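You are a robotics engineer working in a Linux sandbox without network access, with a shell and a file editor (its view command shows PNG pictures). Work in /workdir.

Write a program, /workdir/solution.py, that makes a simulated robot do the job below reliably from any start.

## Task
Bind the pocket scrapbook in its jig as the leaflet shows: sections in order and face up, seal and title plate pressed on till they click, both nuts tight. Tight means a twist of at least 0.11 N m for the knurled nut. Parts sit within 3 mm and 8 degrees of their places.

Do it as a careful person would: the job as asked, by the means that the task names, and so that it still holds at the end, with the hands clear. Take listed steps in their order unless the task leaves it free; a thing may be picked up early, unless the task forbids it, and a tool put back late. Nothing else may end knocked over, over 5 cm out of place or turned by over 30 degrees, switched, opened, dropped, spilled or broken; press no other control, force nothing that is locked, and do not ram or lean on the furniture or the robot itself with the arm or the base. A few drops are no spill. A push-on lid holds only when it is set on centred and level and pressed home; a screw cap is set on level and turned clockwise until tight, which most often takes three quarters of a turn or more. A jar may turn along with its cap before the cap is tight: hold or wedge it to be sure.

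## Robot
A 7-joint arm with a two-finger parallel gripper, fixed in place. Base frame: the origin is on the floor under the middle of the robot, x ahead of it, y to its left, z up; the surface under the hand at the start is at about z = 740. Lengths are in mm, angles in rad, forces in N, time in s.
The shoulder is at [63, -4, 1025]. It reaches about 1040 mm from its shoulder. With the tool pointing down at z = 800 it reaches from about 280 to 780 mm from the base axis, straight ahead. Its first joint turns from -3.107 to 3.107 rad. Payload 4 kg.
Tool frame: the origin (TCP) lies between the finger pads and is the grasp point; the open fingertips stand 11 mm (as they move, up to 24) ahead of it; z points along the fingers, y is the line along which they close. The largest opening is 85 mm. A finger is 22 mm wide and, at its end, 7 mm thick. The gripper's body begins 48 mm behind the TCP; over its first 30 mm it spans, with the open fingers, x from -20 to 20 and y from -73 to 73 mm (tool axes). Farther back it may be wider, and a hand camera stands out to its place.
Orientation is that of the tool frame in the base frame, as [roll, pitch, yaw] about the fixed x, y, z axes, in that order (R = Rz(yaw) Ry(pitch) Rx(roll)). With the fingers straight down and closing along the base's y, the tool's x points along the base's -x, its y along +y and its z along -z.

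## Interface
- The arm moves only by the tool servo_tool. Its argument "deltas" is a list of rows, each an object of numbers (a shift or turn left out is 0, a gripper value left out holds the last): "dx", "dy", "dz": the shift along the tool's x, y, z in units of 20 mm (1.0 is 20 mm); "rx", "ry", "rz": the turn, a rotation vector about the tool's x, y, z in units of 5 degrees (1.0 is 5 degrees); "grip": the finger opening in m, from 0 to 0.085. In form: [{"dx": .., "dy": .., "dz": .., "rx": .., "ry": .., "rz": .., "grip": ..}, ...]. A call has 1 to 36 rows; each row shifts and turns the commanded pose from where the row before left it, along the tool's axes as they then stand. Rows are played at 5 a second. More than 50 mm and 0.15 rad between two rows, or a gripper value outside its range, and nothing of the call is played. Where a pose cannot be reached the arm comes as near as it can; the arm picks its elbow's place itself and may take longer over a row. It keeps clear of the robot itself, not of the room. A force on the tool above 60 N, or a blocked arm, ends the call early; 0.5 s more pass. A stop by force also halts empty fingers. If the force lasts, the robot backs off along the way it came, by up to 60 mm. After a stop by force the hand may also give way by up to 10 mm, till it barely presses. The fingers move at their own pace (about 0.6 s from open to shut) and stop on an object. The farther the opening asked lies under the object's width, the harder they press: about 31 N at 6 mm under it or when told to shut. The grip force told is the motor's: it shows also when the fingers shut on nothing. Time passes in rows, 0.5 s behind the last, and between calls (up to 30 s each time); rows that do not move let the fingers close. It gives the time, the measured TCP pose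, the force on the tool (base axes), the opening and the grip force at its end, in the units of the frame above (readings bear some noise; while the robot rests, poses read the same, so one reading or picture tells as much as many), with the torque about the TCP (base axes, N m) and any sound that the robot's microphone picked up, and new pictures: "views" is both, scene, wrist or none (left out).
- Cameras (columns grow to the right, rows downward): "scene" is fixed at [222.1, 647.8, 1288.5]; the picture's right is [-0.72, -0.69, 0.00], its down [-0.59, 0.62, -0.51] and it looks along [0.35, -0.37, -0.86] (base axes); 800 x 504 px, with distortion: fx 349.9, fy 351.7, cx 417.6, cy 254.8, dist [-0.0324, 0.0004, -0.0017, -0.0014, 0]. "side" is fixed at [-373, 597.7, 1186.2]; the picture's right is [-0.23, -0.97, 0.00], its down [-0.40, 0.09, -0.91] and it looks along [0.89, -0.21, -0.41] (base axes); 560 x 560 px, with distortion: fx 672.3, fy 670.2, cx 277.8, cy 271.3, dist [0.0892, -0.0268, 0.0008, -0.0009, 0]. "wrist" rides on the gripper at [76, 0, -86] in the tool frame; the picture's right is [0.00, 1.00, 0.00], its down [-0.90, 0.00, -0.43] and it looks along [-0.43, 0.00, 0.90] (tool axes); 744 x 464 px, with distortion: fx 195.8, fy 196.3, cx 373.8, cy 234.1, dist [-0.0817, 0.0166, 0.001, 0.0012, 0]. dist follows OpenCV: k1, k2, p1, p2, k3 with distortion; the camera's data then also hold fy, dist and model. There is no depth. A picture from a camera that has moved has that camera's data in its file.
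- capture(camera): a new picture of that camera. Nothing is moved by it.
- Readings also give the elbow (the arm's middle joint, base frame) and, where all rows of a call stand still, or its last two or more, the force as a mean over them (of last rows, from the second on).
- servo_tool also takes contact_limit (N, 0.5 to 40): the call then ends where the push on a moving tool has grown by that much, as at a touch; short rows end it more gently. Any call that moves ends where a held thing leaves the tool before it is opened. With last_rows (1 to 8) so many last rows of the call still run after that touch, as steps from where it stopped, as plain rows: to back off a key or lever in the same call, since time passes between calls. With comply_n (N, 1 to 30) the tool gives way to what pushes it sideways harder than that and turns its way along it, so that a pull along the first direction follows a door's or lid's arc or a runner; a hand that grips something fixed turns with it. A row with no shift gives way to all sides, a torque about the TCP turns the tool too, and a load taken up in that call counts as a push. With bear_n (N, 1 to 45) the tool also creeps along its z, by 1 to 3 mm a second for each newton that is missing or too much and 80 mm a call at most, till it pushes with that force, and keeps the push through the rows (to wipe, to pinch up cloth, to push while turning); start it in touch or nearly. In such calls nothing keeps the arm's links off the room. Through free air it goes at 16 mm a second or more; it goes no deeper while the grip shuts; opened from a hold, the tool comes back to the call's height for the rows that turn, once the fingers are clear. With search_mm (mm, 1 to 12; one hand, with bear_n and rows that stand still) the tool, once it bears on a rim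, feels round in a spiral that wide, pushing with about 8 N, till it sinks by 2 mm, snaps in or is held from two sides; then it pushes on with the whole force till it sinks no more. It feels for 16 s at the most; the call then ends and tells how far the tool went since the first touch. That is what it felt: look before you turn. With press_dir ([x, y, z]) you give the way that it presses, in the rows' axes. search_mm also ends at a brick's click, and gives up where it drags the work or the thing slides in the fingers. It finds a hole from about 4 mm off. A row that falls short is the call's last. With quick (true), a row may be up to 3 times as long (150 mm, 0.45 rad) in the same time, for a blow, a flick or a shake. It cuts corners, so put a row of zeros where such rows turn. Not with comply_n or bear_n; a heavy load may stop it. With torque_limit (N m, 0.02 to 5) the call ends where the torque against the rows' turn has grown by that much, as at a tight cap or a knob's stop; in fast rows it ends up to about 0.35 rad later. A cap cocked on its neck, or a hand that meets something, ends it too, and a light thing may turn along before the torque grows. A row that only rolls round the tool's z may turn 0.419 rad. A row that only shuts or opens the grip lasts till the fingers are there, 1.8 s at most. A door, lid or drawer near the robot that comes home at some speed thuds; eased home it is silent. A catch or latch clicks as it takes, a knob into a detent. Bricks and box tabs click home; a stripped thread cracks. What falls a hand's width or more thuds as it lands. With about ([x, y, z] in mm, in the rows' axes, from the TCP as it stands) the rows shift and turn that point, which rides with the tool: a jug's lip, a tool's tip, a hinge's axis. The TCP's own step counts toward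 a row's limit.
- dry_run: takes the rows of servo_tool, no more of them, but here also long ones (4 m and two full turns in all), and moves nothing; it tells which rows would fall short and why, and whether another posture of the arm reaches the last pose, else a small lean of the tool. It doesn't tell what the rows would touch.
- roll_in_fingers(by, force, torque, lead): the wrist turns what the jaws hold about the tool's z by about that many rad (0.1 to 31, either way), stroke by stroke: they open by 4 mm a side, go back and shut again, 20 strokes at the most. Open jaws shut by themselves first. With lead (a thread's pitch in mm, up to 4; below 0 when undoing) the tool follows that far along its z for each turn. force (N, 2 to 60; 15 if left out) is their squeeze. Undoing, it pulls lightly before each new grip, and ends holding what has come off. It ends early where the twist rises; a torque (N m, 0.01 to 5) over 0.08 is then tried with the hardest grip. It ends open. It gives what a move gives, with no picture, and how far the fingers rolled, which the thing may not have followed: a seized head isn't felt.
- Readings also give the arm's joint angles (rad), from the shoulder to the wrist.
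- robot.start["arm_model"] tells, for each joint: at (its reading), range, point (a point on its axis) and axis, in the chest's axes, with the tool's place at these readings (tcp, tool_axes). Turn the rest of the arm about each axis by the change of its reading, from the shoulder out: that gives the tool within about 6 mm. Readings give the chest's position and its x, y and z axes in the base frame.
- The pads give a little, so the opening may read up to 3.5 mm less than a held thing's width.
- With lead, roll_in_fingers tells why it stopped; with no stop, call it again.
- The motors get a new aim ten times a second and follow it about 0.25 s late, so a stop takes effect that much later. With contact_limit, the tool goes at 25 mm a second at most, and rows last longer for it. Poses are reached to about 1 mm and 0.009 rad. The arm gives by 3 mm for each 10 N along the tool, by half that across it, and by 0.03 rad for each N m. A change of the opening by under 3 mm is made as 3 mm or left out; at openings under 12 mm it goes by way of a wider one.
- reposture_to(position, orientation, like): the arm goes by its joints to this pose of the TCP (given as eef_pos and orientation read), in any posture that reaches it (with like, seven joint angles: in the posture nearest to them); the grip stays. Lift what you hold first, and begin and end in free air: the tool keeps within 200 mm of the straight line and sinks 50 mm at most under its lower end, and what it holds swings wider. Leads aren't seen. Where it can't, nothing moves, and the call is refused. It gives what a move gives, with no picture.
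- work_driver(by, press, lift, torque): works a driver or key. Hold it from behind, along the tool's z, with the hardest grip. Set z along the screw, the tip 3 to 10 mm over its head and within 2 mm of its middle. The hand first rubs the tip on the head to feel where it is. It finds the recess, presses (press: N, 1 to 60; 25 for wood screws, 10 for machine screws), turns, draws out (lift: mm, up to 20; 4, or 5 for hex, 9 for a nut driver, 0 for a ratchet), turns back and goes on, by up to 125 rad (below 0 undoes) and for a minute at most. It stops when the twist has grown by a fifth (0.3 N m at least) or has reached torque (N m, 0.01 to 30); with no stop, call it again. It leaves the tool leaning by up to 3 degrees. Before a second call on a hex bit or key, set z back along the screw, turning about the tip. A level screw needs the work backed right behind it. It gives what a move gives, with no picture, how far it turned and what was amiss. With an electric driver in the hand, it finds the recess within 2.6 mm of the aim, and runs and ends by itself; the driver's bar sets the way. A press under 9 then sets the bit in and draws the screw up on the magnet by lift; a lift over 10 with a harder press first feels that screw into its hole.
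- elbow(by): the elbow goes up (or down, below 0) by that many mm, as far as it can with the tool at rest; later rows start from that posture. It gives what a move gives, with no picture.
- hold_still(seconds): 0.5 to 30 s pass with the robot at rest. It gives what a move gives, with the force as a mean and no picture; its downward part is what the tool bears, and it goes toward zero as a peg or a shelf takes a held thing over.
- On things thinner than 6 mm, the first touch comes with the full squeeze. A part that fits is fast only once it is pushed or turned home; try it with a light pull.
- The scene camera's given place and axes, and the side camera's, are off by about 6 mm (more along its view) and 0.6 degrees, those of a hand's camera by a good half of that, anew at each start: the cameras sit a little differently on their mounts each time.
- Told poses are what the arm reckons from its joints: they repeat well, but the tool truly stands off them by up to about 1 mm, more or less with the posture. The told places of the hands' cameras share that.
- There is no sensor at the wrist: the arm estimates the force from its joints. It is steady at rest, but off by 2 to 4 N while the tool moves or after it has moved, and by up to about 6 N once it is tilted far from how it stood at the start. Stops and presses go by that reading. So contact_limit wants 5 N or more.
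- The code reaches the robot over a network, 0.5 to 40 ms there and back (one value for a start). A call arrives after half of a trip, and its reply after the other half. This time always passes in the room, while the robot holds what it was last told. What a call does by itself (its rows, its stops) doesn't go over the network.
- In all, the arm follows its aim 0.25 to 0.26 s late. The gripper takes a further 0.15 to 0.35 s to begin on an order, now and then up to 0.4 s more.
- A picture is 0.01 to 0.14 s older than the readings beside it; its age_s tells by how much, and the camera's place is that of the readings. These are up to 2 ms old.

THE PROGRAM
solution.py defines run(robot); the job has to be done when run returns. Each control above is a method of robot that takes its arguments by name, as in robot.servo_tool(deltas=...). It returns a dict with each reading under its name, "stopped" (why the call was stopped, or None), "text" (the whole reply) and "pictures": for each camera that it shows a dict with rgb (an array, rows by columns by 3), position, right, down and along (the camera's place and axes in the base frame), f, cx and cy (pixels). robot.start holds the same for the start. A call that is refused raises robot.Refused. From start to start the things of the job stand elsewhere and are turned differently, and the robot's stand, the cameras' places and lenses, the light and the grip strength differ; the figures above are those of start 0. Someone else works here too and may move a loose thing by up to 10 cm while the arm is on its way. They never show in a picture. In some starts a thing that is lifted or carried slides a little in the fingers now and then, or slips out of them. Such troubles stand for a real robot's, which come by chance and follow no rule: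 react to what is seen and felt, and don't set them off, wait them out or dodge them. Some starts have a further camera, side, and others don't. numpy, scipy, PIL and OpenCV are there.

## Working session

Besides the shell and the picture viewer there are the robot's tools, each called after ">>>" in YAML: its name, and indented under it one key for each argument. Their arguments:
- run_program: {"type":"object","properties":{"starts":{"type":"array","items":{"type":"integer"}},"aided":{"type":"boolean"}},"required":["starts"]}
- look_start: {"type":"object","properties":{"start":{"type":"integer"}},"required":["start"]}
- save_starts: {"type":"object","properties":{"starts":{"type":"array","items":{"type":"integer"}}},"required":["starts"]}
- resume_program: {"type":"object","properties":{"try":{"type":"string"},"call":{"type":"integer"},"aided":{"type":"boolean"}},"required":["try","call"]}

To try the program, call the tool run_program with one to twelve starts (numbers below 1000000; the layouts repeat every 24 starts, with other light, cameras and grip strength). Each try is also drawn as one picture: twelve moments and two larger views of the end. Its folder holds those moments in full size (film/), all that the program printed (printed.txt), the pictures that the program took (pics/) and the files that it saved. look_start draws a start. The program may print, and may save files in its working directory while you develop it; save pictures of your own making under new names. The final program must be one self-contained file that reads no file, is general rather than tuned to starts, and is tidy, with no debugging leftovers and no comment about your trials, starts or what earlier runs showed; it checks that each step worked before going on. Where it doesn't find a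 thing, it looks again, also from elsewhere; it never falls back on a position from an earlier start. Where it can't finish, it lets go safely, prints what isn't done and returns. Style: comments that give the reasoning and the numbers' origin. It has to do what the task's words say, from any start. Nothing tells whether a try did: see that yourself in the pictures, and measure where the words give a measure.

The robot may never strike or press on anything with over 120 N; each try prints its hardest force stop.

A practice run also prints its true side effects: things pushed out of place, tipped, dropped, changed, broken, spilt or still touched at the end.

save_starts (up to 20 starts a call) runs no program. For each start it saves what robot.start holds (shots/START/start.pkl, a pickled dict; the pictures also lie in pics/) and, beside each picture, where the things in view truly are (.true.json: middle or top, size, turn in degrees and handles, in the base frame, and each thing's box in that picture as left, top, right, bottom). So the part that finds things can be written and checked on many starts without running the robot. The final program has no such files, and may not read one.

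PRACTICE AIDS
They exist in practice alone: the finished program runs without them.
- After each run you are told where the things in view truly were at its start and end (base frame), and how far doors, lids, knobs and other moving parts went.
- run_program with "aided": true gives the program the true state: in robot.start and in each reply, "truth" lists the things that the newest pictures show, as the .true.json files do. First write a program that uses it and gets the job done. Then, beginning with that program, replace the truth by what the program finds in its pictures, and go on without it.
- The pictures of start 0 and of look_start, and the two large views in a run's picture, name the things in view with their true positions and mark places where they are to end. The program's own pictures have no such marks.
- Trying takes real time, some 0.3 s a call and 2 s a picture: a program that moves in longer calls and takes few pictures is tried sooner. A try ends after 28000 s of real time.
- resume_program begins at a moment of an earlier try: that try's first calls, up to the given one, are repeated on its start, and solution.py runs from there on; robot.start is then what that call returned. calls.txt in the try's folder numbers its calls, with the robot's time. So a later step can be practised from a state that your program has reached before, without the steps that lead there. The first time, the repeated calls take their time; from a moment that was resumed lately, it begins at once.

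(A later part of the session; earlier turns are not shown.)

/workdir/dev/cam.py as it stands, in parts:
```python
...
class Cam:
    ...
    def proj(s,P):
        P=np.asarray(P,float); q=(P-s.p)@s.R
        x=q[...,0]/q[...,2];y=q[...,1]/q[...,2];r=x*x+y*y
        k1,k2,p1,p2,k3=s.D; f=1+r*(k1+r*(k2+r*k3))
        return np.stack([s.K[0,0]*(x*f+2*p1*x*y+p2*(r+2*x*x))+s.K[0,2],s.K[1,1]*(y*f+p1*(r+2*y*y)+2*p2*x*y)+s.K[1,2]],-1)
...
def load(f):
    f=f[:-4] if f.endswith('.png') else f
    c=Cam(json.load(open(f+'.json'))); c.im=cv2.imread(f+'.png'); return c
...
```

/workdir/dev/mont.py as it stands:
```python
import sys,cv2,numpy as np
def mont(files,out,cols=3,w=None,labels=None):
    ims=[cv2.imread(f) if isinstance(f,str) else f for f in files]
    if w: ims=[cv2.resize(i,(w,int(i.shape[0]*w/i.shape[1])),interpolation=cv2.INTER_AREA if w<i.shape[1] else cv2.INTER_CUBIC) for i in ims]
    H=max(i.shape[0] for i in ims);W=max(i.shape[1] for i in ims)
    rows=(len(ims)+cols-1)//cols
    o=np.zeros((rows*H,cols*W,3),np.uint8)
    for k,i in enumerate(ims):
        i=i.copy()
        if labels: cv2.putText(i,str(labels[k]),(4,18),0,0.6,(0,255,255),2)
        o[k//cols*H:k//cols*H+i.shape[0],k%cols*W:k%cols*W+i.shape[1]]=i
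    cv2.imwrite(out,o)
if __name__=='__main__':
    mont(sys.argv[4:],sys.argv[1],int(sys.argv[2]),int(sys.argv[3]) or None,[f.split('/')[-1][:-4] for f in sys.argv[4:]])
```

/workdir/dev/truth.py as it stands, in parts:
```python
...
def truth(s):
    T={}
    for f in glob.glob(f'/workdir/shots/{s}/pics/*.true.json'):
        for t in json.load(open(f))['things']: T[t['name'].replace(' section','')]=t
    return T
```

>>> run_program:
  starts: [12,13,14,15,16,17,18,19,20,21,22,23]
  aided: true

```text
start 12: the program ran to its end; ended at 45 s after 17 calls; force stops 0; side effects: none; picture: runs/009_start12/film.png
truly, at the start (base frame, mm): binding jig middle [491.0, 244.0, 751.0], turned -45.0 degrees; back cover middle [265.0, 263.0, 783.0], turned -49.0 degrees; road map section middle [745.0, 120.0, 753.0], turned -50.0 degrees; marbled section middle [149.0, 395.0, 753.0], turned -48.0 degrees; ledger section middle [642.0, 26.0, 753.0], turned -46.0 degrees; bus ticket section middle [371.0, 355.0, 753.0], turned -50.0 degrees; postage section middle [805.0, 55.0, 753.0], turned -50.0 degrees; music section middle [207.0, 329.0, 753.0], turned -48.0 degrees; blue patterned section middle [686.0, 185.0, 753.0], turned -46.0 degrees; moth section middle [255.0, 487.0, 753.0], turned -50.0 degrees; dictionary section middle [701.0, -39.0, 753.0], turned -50.0 degrees; shell section middle [313.0, 421.0, 753.0], turned -48.0 degrees; front cover middle [582.0, 91.0, 753.0], turned -48.0 degrees; brass spine strip middle [608.0, 333.0, 752.0], turned 72.0 degrees; bee seal medallion middle [387.0, 132.0, 754.0], turned -59.0 degrees; title plate middle [420.0, 77.0, 753.0], turned -59.0 degrees
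truly, at the end (base frame, mm): binding jig middle [491.0, 244.0, 751.0], turned -45.0 degrees; back cover middle [265.0, 263.0, 783.0], turned -49.0 degrees; road map section middle [745.0, 120.0, 753.0], turned -50.0 degrees; marbled section middle [149.0, 395.0, 753.0], turned -48.0 degrees; ledger section middle [642.0, 26.0, 753.0], turned -46.0 degrees; bus ticket section middle [371.0, 355.0, 753.0], turned -50.0 degrees; postage section middle [805.0, 55.0, 753.0], turned -50.0 degrees; music section middle [207.0, 329.0, 753.0], turned -48.0 degrees; blue patterned section middle [686.0, 185.0, 753.0], turned -46.0 degrees; moth section middle [255.0, 487.0, 753.0], turned -50.0 degrees; dictionary section middle [701.0, -39.0, 753.0], turned -50.0 degrees; shell section middle [313.0, 421.0, 753.0], turned -48.0 degrees; front cover middle [582.0, 91.0, 753.0], turned -48.0 degrees; brass spine strip middle [608.0, 333.0, 752.0], turned 72.0 degrees; bee seal medallion middle [387.0, 132.0, 754.0], turned -59.0 degrees; title plate middle [420.0, 77.0, 753.0], turned -59.0 degrees

start 13: the program ran to its end; ended at 45 s after 17 calls; force stops 0; side effects: none; picture: runs/009_start13/film.png
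truly, at the start (base frame, mm): binding jig middle [633.0, 103.0, 751.0], turned -45.0 degrees; back cover middle [417.0, 67.0, 783.0], turned 157.0 degrees; road map section middle [820.0, -24.0, 753.0], turned -39.0 degrees; marbled section middle [330.0, 223.0, 753.0], turned -48.0 degrees; ledger section middle [737.0, -136.0, 753.0], turned -35.0 degrees; bus ticket section middle [552.0, 182.0, 753.0], turned -50.0 degrees; postage section middle [891.0, -77.0, 753.0], turned -39.0 degrees; music section middle [388.0, 157.0, 753.0], turned -48.0 degrees; blue patterned section middle [750.0, 28.0, 753.0], turned -35.0 degrees; moth section middle [436.0, 315.0, 753.0], turned -50.0 degrees; dictionary section middle [807.0, -189.0, 753.0], turned -39.0 degrees; shell section middle [494.0, 249.0, 753.0], turned -48.0 degrees; front cover middle [666.0, -84.0, 753.0], turned -37.0 degrees; brass spine strip middle [722.0, 186.0, 752.0], turned 36.0 degrees; bee seal medallion middle [503.0, -15.0, 754.0], turned -36.0 degrees; title plate middle [555.0, -53.0, 753.0], turned -36.0 degrees
truly, at the end (base frame, mm): binding jig middle [633.0, 103.0, 751.0], turned -45.0 degrees; back cover middle [417.0, 67.0, 783.0], turned 157.0 degrees; road map section middle [820.0, -24.0, 753.0], turned -39.0 degrees; marbled section middle [330.0, 223.0, 753.0], turned -48.0 degrees; ledger section middle [737.0, -136.0, 753.0], turned -35.0 degrees; bus ticket section middle [552.0, 182.0, 753.0], turned -50.0 degrees; postage section middle [891.0, -77.0, 753.0], turned -39.0 degrees; music section middle [388.0, 157.0, 753.0], turned -48.0 degrees; blue patterned section middle [750.0, 28.0, 753.0], turned -35.0 degrees; moth section middle [436.0, 315.0, 753.0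], turned -50.0 degrees; dictionary section middle [807.0, -189.0, 753.0], turned -39.0 degrees; shell section middle [494.0, 249.0, 753.0], turned -48.0 degrees; front cover middle [666.0, -84.0, 753.0], turned -37.0 degrees; brass spine strip middle [722.0, 186.0, 752.0], turned 36.0 degrees; bee seal medallion middle [503.0, -15.0, 754.0], turned -36.0 degrees; title plate middle [555.0, -53.0, 753.0], turned -36.0 degrees

start 14: the program ran to its end; ended at 44 s after 17 calls; force stops 0; side effects: none; picture: runs/009_start14/film.png
truly, at the start (base frame, mm): binding jig middle [385.0, -491.0, 751.0], turned -135.0 degrees; back cover middle [581.0, -152.0, 774.0], turned -167.0 degrees; road map section middle [252.0, -658.0, 753.0], turned -140.0 degrees; marbled section middle [498.0, -184.0, 753.0], turned -134.0 degrees; ledger section middle [158.0, -555.0, 753.0], turned -136.0 degrees; bus ticket section middle [474.0, -407.0, 753.0], turned -136.0 degrees; postage section middle [187.0, -717.0, 753.0], turned -140.0 degrees; music section middle [436.0, -246.0, 753.0], turned -134.0 degrees; blue patterned section middle [317.0, -599.0, 753.0], turned -136.0 degrees; moth section middle [598.0, -282.0, 753.0], turned -136.0 degrees; dictionary section middle [93.0, -614.0, 753.0], turned -140.0 degrees; shell section middle [536.0, -345.0, 753.0], turned -134.0 degrees; front cover middle [222.0, -495.0, 753.0], turned -138.0 degrees; brass spine strip middle [493.0, -551.0, 752.0], turned -31.0 degrees; bee seal medallion middle [281.0, -360.0, 754.0], turned -144.0 degrees; title plate middle [229.0, -397.0, 753.0], turned -144.0 degrees
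truly, at the end (base frame, mm): binding jig middle [385.0, -491.0, 751.0], turned -135.0 degrees; back cover middle [581.0, -152.0, 774.0], turned -167.0 degrees; road map section middle [252.0, -658.0, 753.0], turned -140.0 degrees; marbled section middle [498.0, -184.0, 753.0], turned -134.0 degrees; ledger section middle [158.0, -555.0, 753.0], turned -136.0 degrees; bus ticket section middle [474.0, -407.0, 753.0], turned -136.0 degrees; postage section middle [187.0, -717.0, 753.0], turned -140.0 degrees; music section middle [436.0, -246.0, 753.0], turned -134.0 degrees; blue patterned section middle [317.0, -599.0, 753.0], turned -136.0 degrees; moth section middle [598.0, -282.0, 753.0], turned -136.0 degrees; dictionary section middle [93.0, -614.0, 753.0], turned -140.0 degrees; shell section middle [536.0, -345.0, 753.0], turned -134.0 degrees; front cover middle [222.0, -495.0, 753.0], turned -138.0 degrees; brass spine strip middle [493.0, -551.0, 752.0], turned -31.0 degrees; bee seal medallion middle [281.0, -360.0, 754.0], turned -144.0 degrees; title plate middle [229.0, -397.0, 753.0], turned -144.0 degrees

start 15: the program ran to its end; ended at 46 s after 17 calls; force stops 0; side effects: none; picture: runs/009_start15/film.png
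truly, at the start (base frame, mm): binding jig middle [275.0, 520.0, 751.0], turned 0.0 degrees; back cover middle [151.0, 423.0, 783.0], turned 3.0 degrees; road map section middle [533.0, 562.0, 753.0], turned -10.0 degrees; marbled section middle [-24.0, 413.0, 753.0], turned 4.0 degrees; ledger section middle [514.0, 423.0, 753.0], turned -6.0 degrees; bus ticket section middle [143.0, 562.0, 753.0], turned 2.0 degrees; postage section middle [620.0, 550.0, 753.0], turned -10.0 degrees; music section middle [64.0, 418.0, 753.0], turned 4.0 degrees; blue patterned section middle [446.0, 574.0, 753.0], turned -6.0 degrees; moth section middle [-32.0, 552.0, 753.0], turned 2.0 degrees; dictionary section middle [601.0, 411.0, 753.0], turned -10.0 degrees; shell section middle [56.0, 557.0, 753.0], turned 4.0 degrees; front cover middle [426.0, 435.0, 753.0], turned -8.0 degrees; brass spine strip middle [281.0, 657.0, 752.0], turned 99.0 degrees; bee seal medallion middle [245.0, 374.0, 754.0], turned 22.0 degrees; title plate middle [304.0, 398.0, 753.0], turned 22.0 degrees
truly, at the end (base frame, mm): binding jig middle [275.0, 520.0, 751.0], turned 0.0 degrees; back cover middle [151.0, 423.0, 783.0], turned 3.0 degrees; road map section middle [533.0, 562.0, 753.0], turned -10.0 degrees; marbled section middle [-24.0, 413.0, 753.0], turned 4.0 degrees; ledger section middle [514.0, 423.0, 753.0], turned -6.0 degrees; bus ticket section middle [143.0, 562.0, 753.0], turned 2.0 degrees; postage section middle [620.0, 550.0, 753.0], turned -10.0 degrees; music section middle [64.0, 418.0, 753.0], turned 4.0 degrees; blue patterned section middle [446.0, 574.0, 753.0], turned -6.0 degrees; moth section middle [-32.0, 552.0, 753.0], turned 2.0 degrees; dictionary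 section middle [601.0, 411.0, 753.0], turned -10.0 degrees; shell section middle [56.0, 557.0, 753.0], turned 4.0 degrees; front cover middle [426.0, 435.0, 753.0], turned -8.0 degrees; brass spine strip middle [281.0, 657.0, 752.0], turned 99.0 degrees; bee seal medallion middle [245.0, 374.0, 754.0], turned 22.0 degrees; title plate middle [304.0, 398.0, 753.0], turned 22.0 degrees

start 16: the program ran to its end; ended at 43 s after 17 calls; force stops 0; side effects: none; picture: runs/009_start16/film.png
truly, at the start (base frame, mm): binding jig middle [325.0, 470.0, 751.0], turned 0.0 degrees; back cover middle [161.0, 389.0, 783.0], turned 19.0 degrees; road map section middle [520.0, 467.0, 753.0], turned 0.0 degrees; marbled section middle [-4.0, 375.0, 753.0], turned 0.0 degrees; ledger section middle [525.0, 327.0, 753.0], turned 4.0 degrees; bus ticket section middle [174.0, 512.0, 753.0], turned -2.0 degrees; postage section middle [608.0, 471.0, 753.0], turned 0.0 degrees; music section middle [84.0, 374.0, 753.0], turned 0.0 degrees; blue patterned section middle [432.0, 464.0, 753.0], turned 4.0 degrees; moth section middle [-2.0, 515.0, 753.0], turned -2.0 degrees; dictionary section middle [613.0, 331.0, 753.0], turned 0.0 degrees; shell section middle [86.0, 514.0, 753.0], turned 0.0 degrees; front cover middle [437.0, 324.0, 753.0], turned 2.0 degrees; brass spine strip middle [304.0, 589.0, 752.0], turned 88.0 degrees; bee seal medallion middle [258.0, 339.0, 754.0], turned -14.0 degrees; title plate middle [320.0, 323.0, 753.0], turned -14.0 degrees
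truly, at the end (base frame, mm): binding jig middle [325.0, 470.0, 751.0], turned 0.0 degrees; back cover middle [161.0, 389.0, 783.0], turned 19.0 degrees; road map section middle [520.0, 467.0, 753.0], turned 0.0 degrees; marbled section middle [-4.0, 375.0, 753.0], turned 0.0 degrees; ledger section middle [525.0, 327.0, 753.0], turned 4.0 degrees; bus ticket section middle [174.0, 512.0, 753.0], turned -2.0 degrees; postage section middle [608.0, 471.0, 753.0], turned 0.0 degrees; music section middle [84.0, 374.0, 753.0], turned 0.0 degrees; blue patterned section middle [432.0, 464.0, 753.0], turned 4.0 degrees; moth section middle [-2.0, 515.0, 753.0], turned -2.0 degrees; dictionary section middle [613.0, 331.0, 753.0], turned 0.0 degrees; shell section middle [86.0, 514.0, 753.0], turned 0.0 degrees; front cover middle [437.0, 324.0, 753.0], turned 2.0 degrees; brass spine strip middle [304.0, 589.0, 752.0], turned 88.0 degrees; bee seal medallion middle [258.0, 339.0, 754.0], turned -14.0 degrees; title plate middle [320.0, 323.0, 753.0], turned -14.0 degrees

start 17: the program ran to its end; ended at 43 s after 17 calls; force stops 0; side effects: none; picture: runs/009_start17/film.png
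truly, at the start (base frame, mm): binding jig middle [325.0, 520.0, 751.0], turned 0.0 degrees; back cover middle [-59.0, 454.0, 772.0], turned 5.0 degrees; road map section middle [563.0, 532.0, 753.0], turned 0.0 degrees; marbled section middle [25.0, 402.0, 753.0], turned 0.0 degrees; ledger section middle [568.0, 392.0, 753.0], turned 4.0 degrees; bus ticket section middle [204.0, 539.0, 753.0], turned -2.0 degrees; postage section middle [651.0, 535.0, 753.0], turned 0.0 degrees; music section middle [113.0, 401.0, 753.0], turned 0.0 degrees; blue patterned section middle [475.0, 528.0, 753.0], turned 4.0 degrees; moth section middle [28.0, 542.0, 753.0], turned -2.0 degrees; dictionary section middle [656.0, 395.0, 753.0], turned 0.0 degrees; shell section middle [116.0, 541.0, 753.0], turned 0.0 degrees; front cover middle [480.0, 388.0, 753.0], turned 2.0 degrees; brass spine strip middle [323.0, 647.0, 752.0], turned 87.0 degrees; bee seal medallion middle [296.0, 378.0, 754.0], turned -15.0 degrees; title plate middle [358.0, 362.0, 753.0], turned -15.0 degrees
truly, at the end (base frame, mm): binding jig middle [325.0, 520.0, 751.0], turned 0.0 degrees; back cover middle [-59.0, 454.0, 772.0], turned 5.0 degrees; road map section middle [563.0, 532.0, 753.0], turned 0.0 degrees; marbled section middle [25.0, 402.0, 753.0], turned 0.0 degrees; ledger section middle [568.0, 392.0, 753.0], turned 4.0 degrees; bus ticket section middle [204.0, 539.0, 753.0], turned -2.0 degrees; postage section middle [651.0, 535.0, 753.0], turned 0.0 degrees; music section middle [113.0, 401.0, 753.0], turned 0.0 degrees; blue patterned section middle [475.0, 528.0, 753.0], turned 4.0 degrees; moth section middle [28.0, 542.0, 753.0], turned -2.0 degrees; dictionary section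 middle [656.0, 395.0, 753.0], turned 0.0 degrees; shell section middle [116.0, 541.0, 753.0], turned 0.0 degrees; front cover middle [480.0, 388.0, 753.0], turned 2.0 degrees; brass spine strip middle [323.0, 647.0, 752.0], turned 87.0 degrees; bee seal medallion middle [296.0, 378.0, 754.0], turned -15.0 degrees; title plate middle [358.0, 362.0, 753.0], turned -15.0 degrees

start 18: the program ran to its end; ended at 44 s after 17 calls; force stops 0; side effects: none; picture: runs/009_start18/film.png
truly, at the start (base frame, mm): binding jig middle [491.0, 456.0, 751.0], turned -45.0 degrees; back cover middle [304.0, 541.0, 782.0], turned -51.0 degrees; road map section middle [669.0, 346.0, 753.0], turned -39.0 degrees; marbled section middle [227.0, 670.0, 753.0], turned -49.0 degrees; ledger section middle [584.0, 235.0, 753.0], turned -35.0 degrees; bus ticket section middle [448.0, 624.0, 753.0], turned -51.0 degrees; postage section middle [739.0, 292.0, 753.0], turned -39.0 degrees; music section middle [284.0, 602.0, 753.0], turned -49.0 degrees; blue patterned section middle [599.0, 399.0, 753.0], turned -35.0 degrees; moth section middle [335.0, 759.0, 753.0], turned -51.0 degrees; dictionary section middle [654.0, 181.0, 753.0], turned -39.0 degrees; shell section middle [391.0, 692.0, 753.0], turned -49.0 degrees; front cover middle [514.0, 288.0, 753.0], turned -37.0 degrees; brass spine strip middle [583.0, 551.0, 752.0], turned 30.0 degrees; bee seal medallion middle [357.0, 416.0, 754.0], turned -41.0 degrees; title plate middle [405.0, 374.0, 753.0], turned -41.0 degrees
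truly, at the end (base frame, mm): binding jig middle [491.0, 456.0, 751.0], turned -45.0 degrees; back cover middle [304.0, 541.0, 782.0], turned -51.0 degrees; road map section middle [669.0, 346.0, 753.0], turned -39.0 degrees; marbled section middle [227.0, 670.0, 753.0], turned -49.0 degrees; ledger section middle [584.0, 235.0, 753.0], turned -35.0 degrees; bus ticket section middle [448.0, 624.0, 753.0], turned -51.0 degrees; postage section middle [739.0, 292.0, 753.0], turned -39.0 degrees; music section middle [284.0, 602.0, 753.0], turned -49.0 degrees; blue patterned section middle [599.0, 399.0, 753.0], turned -35.0 degrees; moth section middle [335.0, 759.0, 753.0], turned -51.0 degrees; dictionary section middle [654.0, 181.0, 753.0], turned -39.0 degrees; shell section middle [391.0, 692.0, 753.0], turned -49.0 degrees; front cover middle [514.0, 288.0, 753.0], turned -37.0 degrees; brass spine strip middle [583.0, 551.0, 752.0], turned 30.0 degrees; bee seal medallion middle [357.0, 416.0, 754.0], turned -41.0 degrees; title plate middle [405.0, 374.0, 753.0], turned -41.0 degrees

start 19: the program ran to its end; ended at 46 s after 17 calls; force stops 0; side effects: none; picture: runs/009_start19/film.png
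truly, at the start (base frame, mm): binding jig middle [622.0, 158.0, 751.0], turned -31.0 degrees; back cover middle [420.0, 206.0, 783.0], turned -29.0 degrees; road map section middle [808.0, 7.0, 753.0], turned -48.0 degrees; marbled section middle [292.0, 311.0, 753.0], turned -41.0 degrees; ledger section middle [706.0, -90.0, 753.0], turned -44.0 degrees; bus ticket section middle [517.0, 298.0, 753.0], turned -43.0 degrees; postage section middle [868.0, -57.0, 753.0], turned -48.0 degrees; music section middle [358.0, 253.0, 753.0], turned -41.0 degrees; blue patterned section middle [747.0, 71.0, 753.0], turned -44.0 degrees; moth section middle [386.0, 416.0, 753.0], turned -43.0 degrees; dictionary section middle [767.0, -153.0, 753.0], turned -48.0 degrees; shell section middle [451.0, 357.0, 753.0], turned -41.0 degrees; front cover middle [646.0, -26.0, 753.0], turned -46.0 degrees; brass spine strip middle [798.0, 221.0, 752.0], turned 47.0 degrees; bee seal medallion middle [507.0, 83.0, 754.0], turned -35.0 degrees; title plate middle [559.0, 46.0, 753.0], turned -35.0 degrees
truly, at the end (base frame, mm): binding jig middle [622.0, 158.0, 751.0], turned -31.0 degrees; back cover middle [420.0, 206.0, 783.0], turned -29.0 degrees; road map section middle [808.0, 7.0, 753.0], turned -48.0 degrees; marbled section middle [292.0, 311.0, 753.0], turned -41.0 degrees; ledger section middle [706.0, -90.0, 753.0], turned -44.0 degrees; bus ticket section middle [517.0, 298.0, 753.0], turned -43.0 degrees; postage section middle [868.0, -57.0, 753.0], turned -48.0 degrees; music section middle [358.0, 253.0, 753.0], turned -41.0 degrees; blue patterned section middle [747.0, 71.0, 753.0], turned -44.0 degrees; moth section middle [386.0, 416.0, 753.0],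 turned -43.0 degrees; dictionary section middle [767.0, -153.0, 753.0], turned -48.0 degrees; shell section middle [451.0, 357.0, 753.0], turned -41.0 degrees; front cover middle [646.0, -26.0, 753.0], turned -46.0 degrees; brass spine strip middle [798.0, 221.0, 752.0], turned 47.0 degrees; bee seal medallion middle [507.0, 83.0, 754.0], turned -35.0 degrees; title plate middle [559.0, 46.0, 753.0], turned -35.0 degrees

start 20: the program ran to its end; ended at 46 s after 17 calls; force stops 0; side effects: none; picture: runs/009_start20/film.png
truly, at the start (base frame, mm): binding jig middle [375.0, 470.0, 751.0], turned 0.0 degrees; back cover middle [211.0, 329.0, 783.0], turned 150.0 degrees; road map section middle [583.0, 479.0, 753.0], turned 11.0 degrees; marbled section middle [28.0, 356.0, 753.0], turned 4.0 degrees; ledger section middle [615.0, 342.0, 753.0], turned 15.0 degrees; bus ticket section middle [197.0, 505.0, 753.0], turned 2.0 degrees; postage section middle [668.0, 499.0, 753.0], turned 11.0 degrees; music section middle [116.0, 361.0, 753.0], turned 4.0 degrees; blue patterned section middle [497.0, 458.0, 753.0], turned 15.0 degrees; moth section middle [21.0, 496.0, 753.0], turned 2.0 degrees; dictionary section middle [700.0, 363.0, 753.0], turned 11.0 degrees; shell section middle [109.0, 501.0, 753.0], turned 4.0 degrees; front cover middle [529.0, 322.0, 753.0], turned 13.0 degrees; brass spine strip middle [430.0, 615.0, 752.0], turned 63.0 degrees; bee seal medallion middle [309.0, 325.0, 754.0], turned 16.0 degrees; title plate middle [371.0, 343.0, 753.0], turned 16.0 degrees
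truly, at the end (base frame, mm): binding jig middle [375.0, 470.0, 751.0], turned 0.0 degrees; back cover middle [211.0, 329.0, 783.0], turned 150.0 degrees; road map section middle [583.0, 479.0, 753.0], turned 11.0 degrees; marbled section middle [28.0, 356.0, 753.0], turned 4.0 degrees; ledger section middle [615.0, 342.0, 753.0], turned 15.0 degrees; bus ticket section middle [197.0, 505.0, 753.0], turned 2.0 degrees; postage section middle [668.0, 499.0, 753.0], turned 11.0 degrees; music section middle [116.0, 361.0, 753.0], turned 4.0 degrees; blue patterned section middle [497.0, 458.0, 753.0], turned 15.0 degrees; moth section middle [21.0, 496.0, 753.0], turned 2.0 degrees; dictionary section middle [700.0, 363.0, 753.0], turned 11.0 degrees; shell section middle [109.0, 501.0, 753.0], turned 4.0 degrees; front cover middle [529.0, 322.0, 753.0], turned 13.0 degrees; brass spine strip middle [430.0, 615.0, 752.0], turned 63.0 degrees; bee seal medallion middle [309.0, 325.0, 754.0], turned 16.0 degrees; title plate middle [371.0, 343.0, 753.0], turned 16.0 degrees

start 21: the program ran to its end; ended at 44 s after 16 calls; force stops 0; side effects: none; picture: runs/009_start21/film.png
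truly, at the start (base frame, mm): binding jig middle [425.0, 470.0, 751.0], turned 0.0 degrees; back cover middle [312.0, 372.0, 783.0], turned 4.0 degrees; road map section middle [655.0, 475.0, 753.0], turned -1.0 degrees; marbled section middle [139.0, 339.0, 753.0], turned 9.0 degrees; ledger section middle [659.0, 335.0, 753.0], turned 3.0 degrees; bus ticket section middle [295.0, 501.0, 753.0], turned 7.0 degrees; postage section middle [743.0, 477.0, 753.0], turned -1.0 degrees; music section middle [226.0, 350.0, 753.0], turned 9.0 degrees; blue patterned section middle [567.0, 472.0, 753.0], turned 3.0 degrees; moth section middle [120.0, 477.0, 753.0], turned 7.0 degrees; dictionary section middle [747.0, 337.0, 753.0], turned -1.0 degrees; shell section middle [207.0, 489.0, 753.0], turned 9.0 degrees; front cover middle [571.0, 332.0, 753.0], turned 1.0 degrees; brass spine strip middle [444.0, 621.0, 752.0], turned 61.0 degrees; bee seal medallion middle [412.0, 351.0, 754.0], turned 1.0 degrees; title plate middle [476.0, 353.0, 753.0], turned 1.0 degrees
truly, at the end (base frame, mm): binding jig middle [425.0, 470.0, 751.0], turned 0.0 degrees; back cover middle [312.0, 372.0, 783.0], turned 4.0 degrees; road map section middle [655.0, 475.0, 753.0], turned -1.0 degrees; marbled section middle [139.0, 339.0, 753.0], turned 9.0 degrees; ledger section middle [659.0, 335.0, 753.0], turned 3.0 degrees; bus ticket section middle [295.0, 501.0, 753.0], turned 7.0 degrees; postage section middle [743.0, 477.0, 753.0], turned -1.0 degrees; music section middle [226.0, 350.0, 753.0], turned 9.0 degrees; blue patterned section middle [567.0, 472.0, 753.0], turned 3.0 degrees; moth section middle [120.0, 477.0, 753.0], turned 7.0 degrees; dictionary section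 middle [747.0, 337.0, 753.0], turned -1.0 degrees; shell section middle [207.0, 489.0, 753.0], turned 9.0 degrees; front cover middle [571.0, 332.0, 753.0], turned 1.0 degrees; brass spine strip middle [444.0, 621.0, 752.0], turned 61.0 degrees; bee seal medallion middle [412.0, 351.0, 754.0], turned 1.0 degrees; title plate middle [476.0, 353.0, 753.0], turned 1.0 degrees

start 22: the program ran to its end; ended at 43 s after 17 calls; force stops 0; side effects: none; picture: runs/009_start22/film.png
truly, at the start (base frame, mm): binding jig middle [425.0, 470.0, 751.0], turned 0.0 degrees; back cover middle [309.0, 362.0, 783.0], turned 3.0 degrees; road map section middle [617.0, 453.0, 753.0], turned -2.0 degrees; marbled section middle [134.0, 353.0, 753.0], turned 4.0 degrees; ledger section middle [618.0, 313.0, 753.0], turned 2.0 degrees; bus ticket section middle [302.0, 502.0, 753.0], turned 2.0 degrees; postage section middle [705.0, 454.0, 753.0], turned -2.0 degrees; music section middle [221.0, 358.0, 753.0], turned 4.0 degrees; blue patterned section middle [529.0, 453.0, 753.0], turned 2.0 degrees; moth section middle [126.0, 493.0, 753.0], turned 2.0 degrees; dictionary section middle [706.0, 314.0, 753.0], turned -2.0 degrees; shell section middle [214.0, 498.0, 753.0], turned 4.0 degrees; front cover middle [530.0, 313.0, 753.0], turned 0.0 degrees; brass spine strip middle [461.0, 578.0, 752.0], turned 91.0 degrees; bee seal medallion middle [394.0, 355.0, 754.0], turned -14.0 degrees; title plate middle [456.0, 340.0, 753.0], turned -14.0 degrees
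truly, at the end (base frame, mm): binding jig middle [425.0, 470.0, 751.0], turned 0.0 degrees; back cover middle [309.0, 362.0, 783.0], turned 3.0 degrees; road map section middle [617.0, 453.0, 753.0], turned -2.0 degrees; marbled section middle [134.0, 353.0, 753.0], turned 4.0 degrees; ledger section middle [618.0, 313.0, 753.0], turned 2.0 degrees; bus ticket section middle [302.0, 502.0, 753.0], turned 2.0 degrees; postage section middle [705.0, 454.0, 753.0], turned -2.0 degrees; music section middle [221.0, 358.0, 753.0], turned 4.0 degrees; blue patterned section middle [529.0, 453.0, 753.0], turned 2.0 degrees; moth section middle [126.0, 493.0, 753.0], turned 2.0 degrees; dictionary section middle [706.0, 314.0, 753.0], turned -2.0 degrees; shell section middle [214.0, 498.0, 753.0], turned 4.0 degrees; front cover middle [530.0, 313.0, 753.0], turned 0.0 degrees; brass spine strip middle [461.0, 578.0, 752.0], turned 91.0 degrees; bee seal medallion middle [394.0, 355.0, 754.0], turned -14.0 degrees; title plate middle [456.0, 340.0, 753.0], turned -14.0 degrees

start 23: the program ran to its end; ended at 45 s after 17 calls; force stops 0; side effects: none; picture: runs/009_start23/film.png
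truly, at the start (base frame, mm): binding jig middle [350.0, 527.0, 751.0], turned -45.0 degrees; back cover middle [145.0, 513.0, 781.0], turned 54.0 degrees; road map section middle [564.0, 375.0, 753.0], turned -53.0 degrees; marbled section middle [51.0, 665.0, 753.0], turned -50.0 degrees; ledger section middle [455.0, 288.0, 753.0], turned -49.0 degrees; bus ticket section middle [270.0, 616.0, 753.0], turned -52.0 degrees; postage section middle [619.0, 306.0, 753.0], turned -53.0 degrees; music section middle [106.0, 597.0, 753.0], turned -50.0 degrees; blue patterned section middle [509.0, 444.0, 753.0], turned -49.0 degrees; moth section middle [160.0, 753.0, 753.0], turned -52.0 degrees; dictionary section middle [509.0, 219.0, 753.0], turned -53.0 degrees; shell section middle [215.0, 684.0, 753.0], turned -50.0 degrees; front cover middle [400.0, 357.0, 753.0], turned -51.0 degrees; brass spine strip middle [435.0, 627.0, 752.0], turned 34.0 degrees; bee seal medallion middle [231.0, 410.0, 754.0], turned -49.0 degrees; title plate middle [273.0, 362.0, 753.0], turned -49.0 degrees
truly, at the end (base frame, mm): binding jig middle [350.0, 527.0, 751.0], turned -45.0 degrees; back cover middle [145.0, 513.0, 781.0], turned 54.0 degrees; road map section middle [564.0, 375.0, 753.0], turned -53.0 degrees; marbled section middle [51.0, 665.0, 753.0], turned -50.0 degrees; ledger section middle [455.0, 288.0, 753.0], turned -49.0 degrees; bus ticket section middle [270.0, 616.0, 753.0], turned -52.0 degrees; postage section middle [619.0, 306.0, 753.0], turned -53.0 degrees; music section middle [106.0, 597.0, 753.0], turned -50.0 degrees; blue patterned section middle [509.0, 444.0, 753.0], turned -49.0 degrees; moth section middle [160.0, 753.0, 753.0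], turned -52.0 degrees; dictionary section middle [509.0, 219.0, 753.0], turned -53.0 degrees; shell section middle [215.0, 684.0, 753.0], turned -50.0 degrees; front cover middle [400.0, 357.0, 753.0], turned -51.0 degrees; brass spine strip middle [435.0, 627.0, 752.0], turned 34.0 degrees; bee seal medallion middle [231.0, 410.0, 754.0], turned -49.0 degrees; title plate middle [273.0, 362.0, 753.0], turned -49.0 degrees
```

```bash
cd /workdir; mkdir -p sv; for s in $(seq 0 23); do ln -sfn $(ls -d /workdir/runs/00[89]_start$s) sv/$s; done; cat > dev/mosaic.py <<'E'
import sys;sys.path.insert(0,'/workdir/dev')
from cam import *
from mont import mont
import math
def frame(s):
    T=json.load(open(f'/workdir/sv/{s}/truth.json'));j=T['binding jig'];J=np.array(j['centre'][:2]+[745.]);y=j['yaw']
    if math.sin(math.atan2(J[1],J[0]-60)-math.radians(y))<0:y+=180
    ex=np.array([math.cos(math.radians(y)),math.sin(math.radians(y)),0]);ey=np.array([-ex[1],ex[0],0]);return J,ex,ey,T
def mos(s,res=1.7,w=1100,h=500,cx=-80):
    J,ex,ey,T=frame(s);o=J+ex*cx
    xs=(np.arange(int(w/res))+.5)*res-w/2; ys=h/2-(np.arange(int(h/res))+.5)*res
    P=o+xs[None,:,None]*ex+ys[:,None,None]*ey
    best=np.full(P.shape[:2],1e9);out=np.zeros(P.shape[:2]+(3,),np.uint8)
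    for k in (1,6,7,8,9):
        c=load(f'/workdir/sv/{s}/v{k:02d}');uv=c.proj(P).astype(np.float32);q=(P-c.p)@c.R
        ok=(q[...,2]>50)&(uv[...,0]>0)&(uv[...,0]<743)&(uv[...,1]>0)&(uv[...,1]<463)&~((uv[...,1]>240+np.abs(uv[...,0]-374)*.35)&(np.abs(uv[...,0]-374)<210))
        d=np.where(ok,np.linalg.norm(P-c.p,axis=-1),1e9);m=d<best;best[m]=d[m]
        out[m]=cv2.remap(c.im,uv[...,0],uv[...,1],cv2.INTER_LINEAR)[m]
    b=np.array([60,0,745])-o;cv2.circle(out,(int((b@ex+w/2)/res),int((h/2-b@ey)/res)),int(720/res),(0,0,255),1)
    return out
if __name__=='__main__':
    mont([mos(s) for s in range(12)],'/workdir/view/a.png',3,None,range(12))
    mont([mos(s) for s in range(12,24)],'/workdir/view/b.png',3,None,range(12,24))
E
python3 dev/mosaic.py
```

```text
(no output)
```

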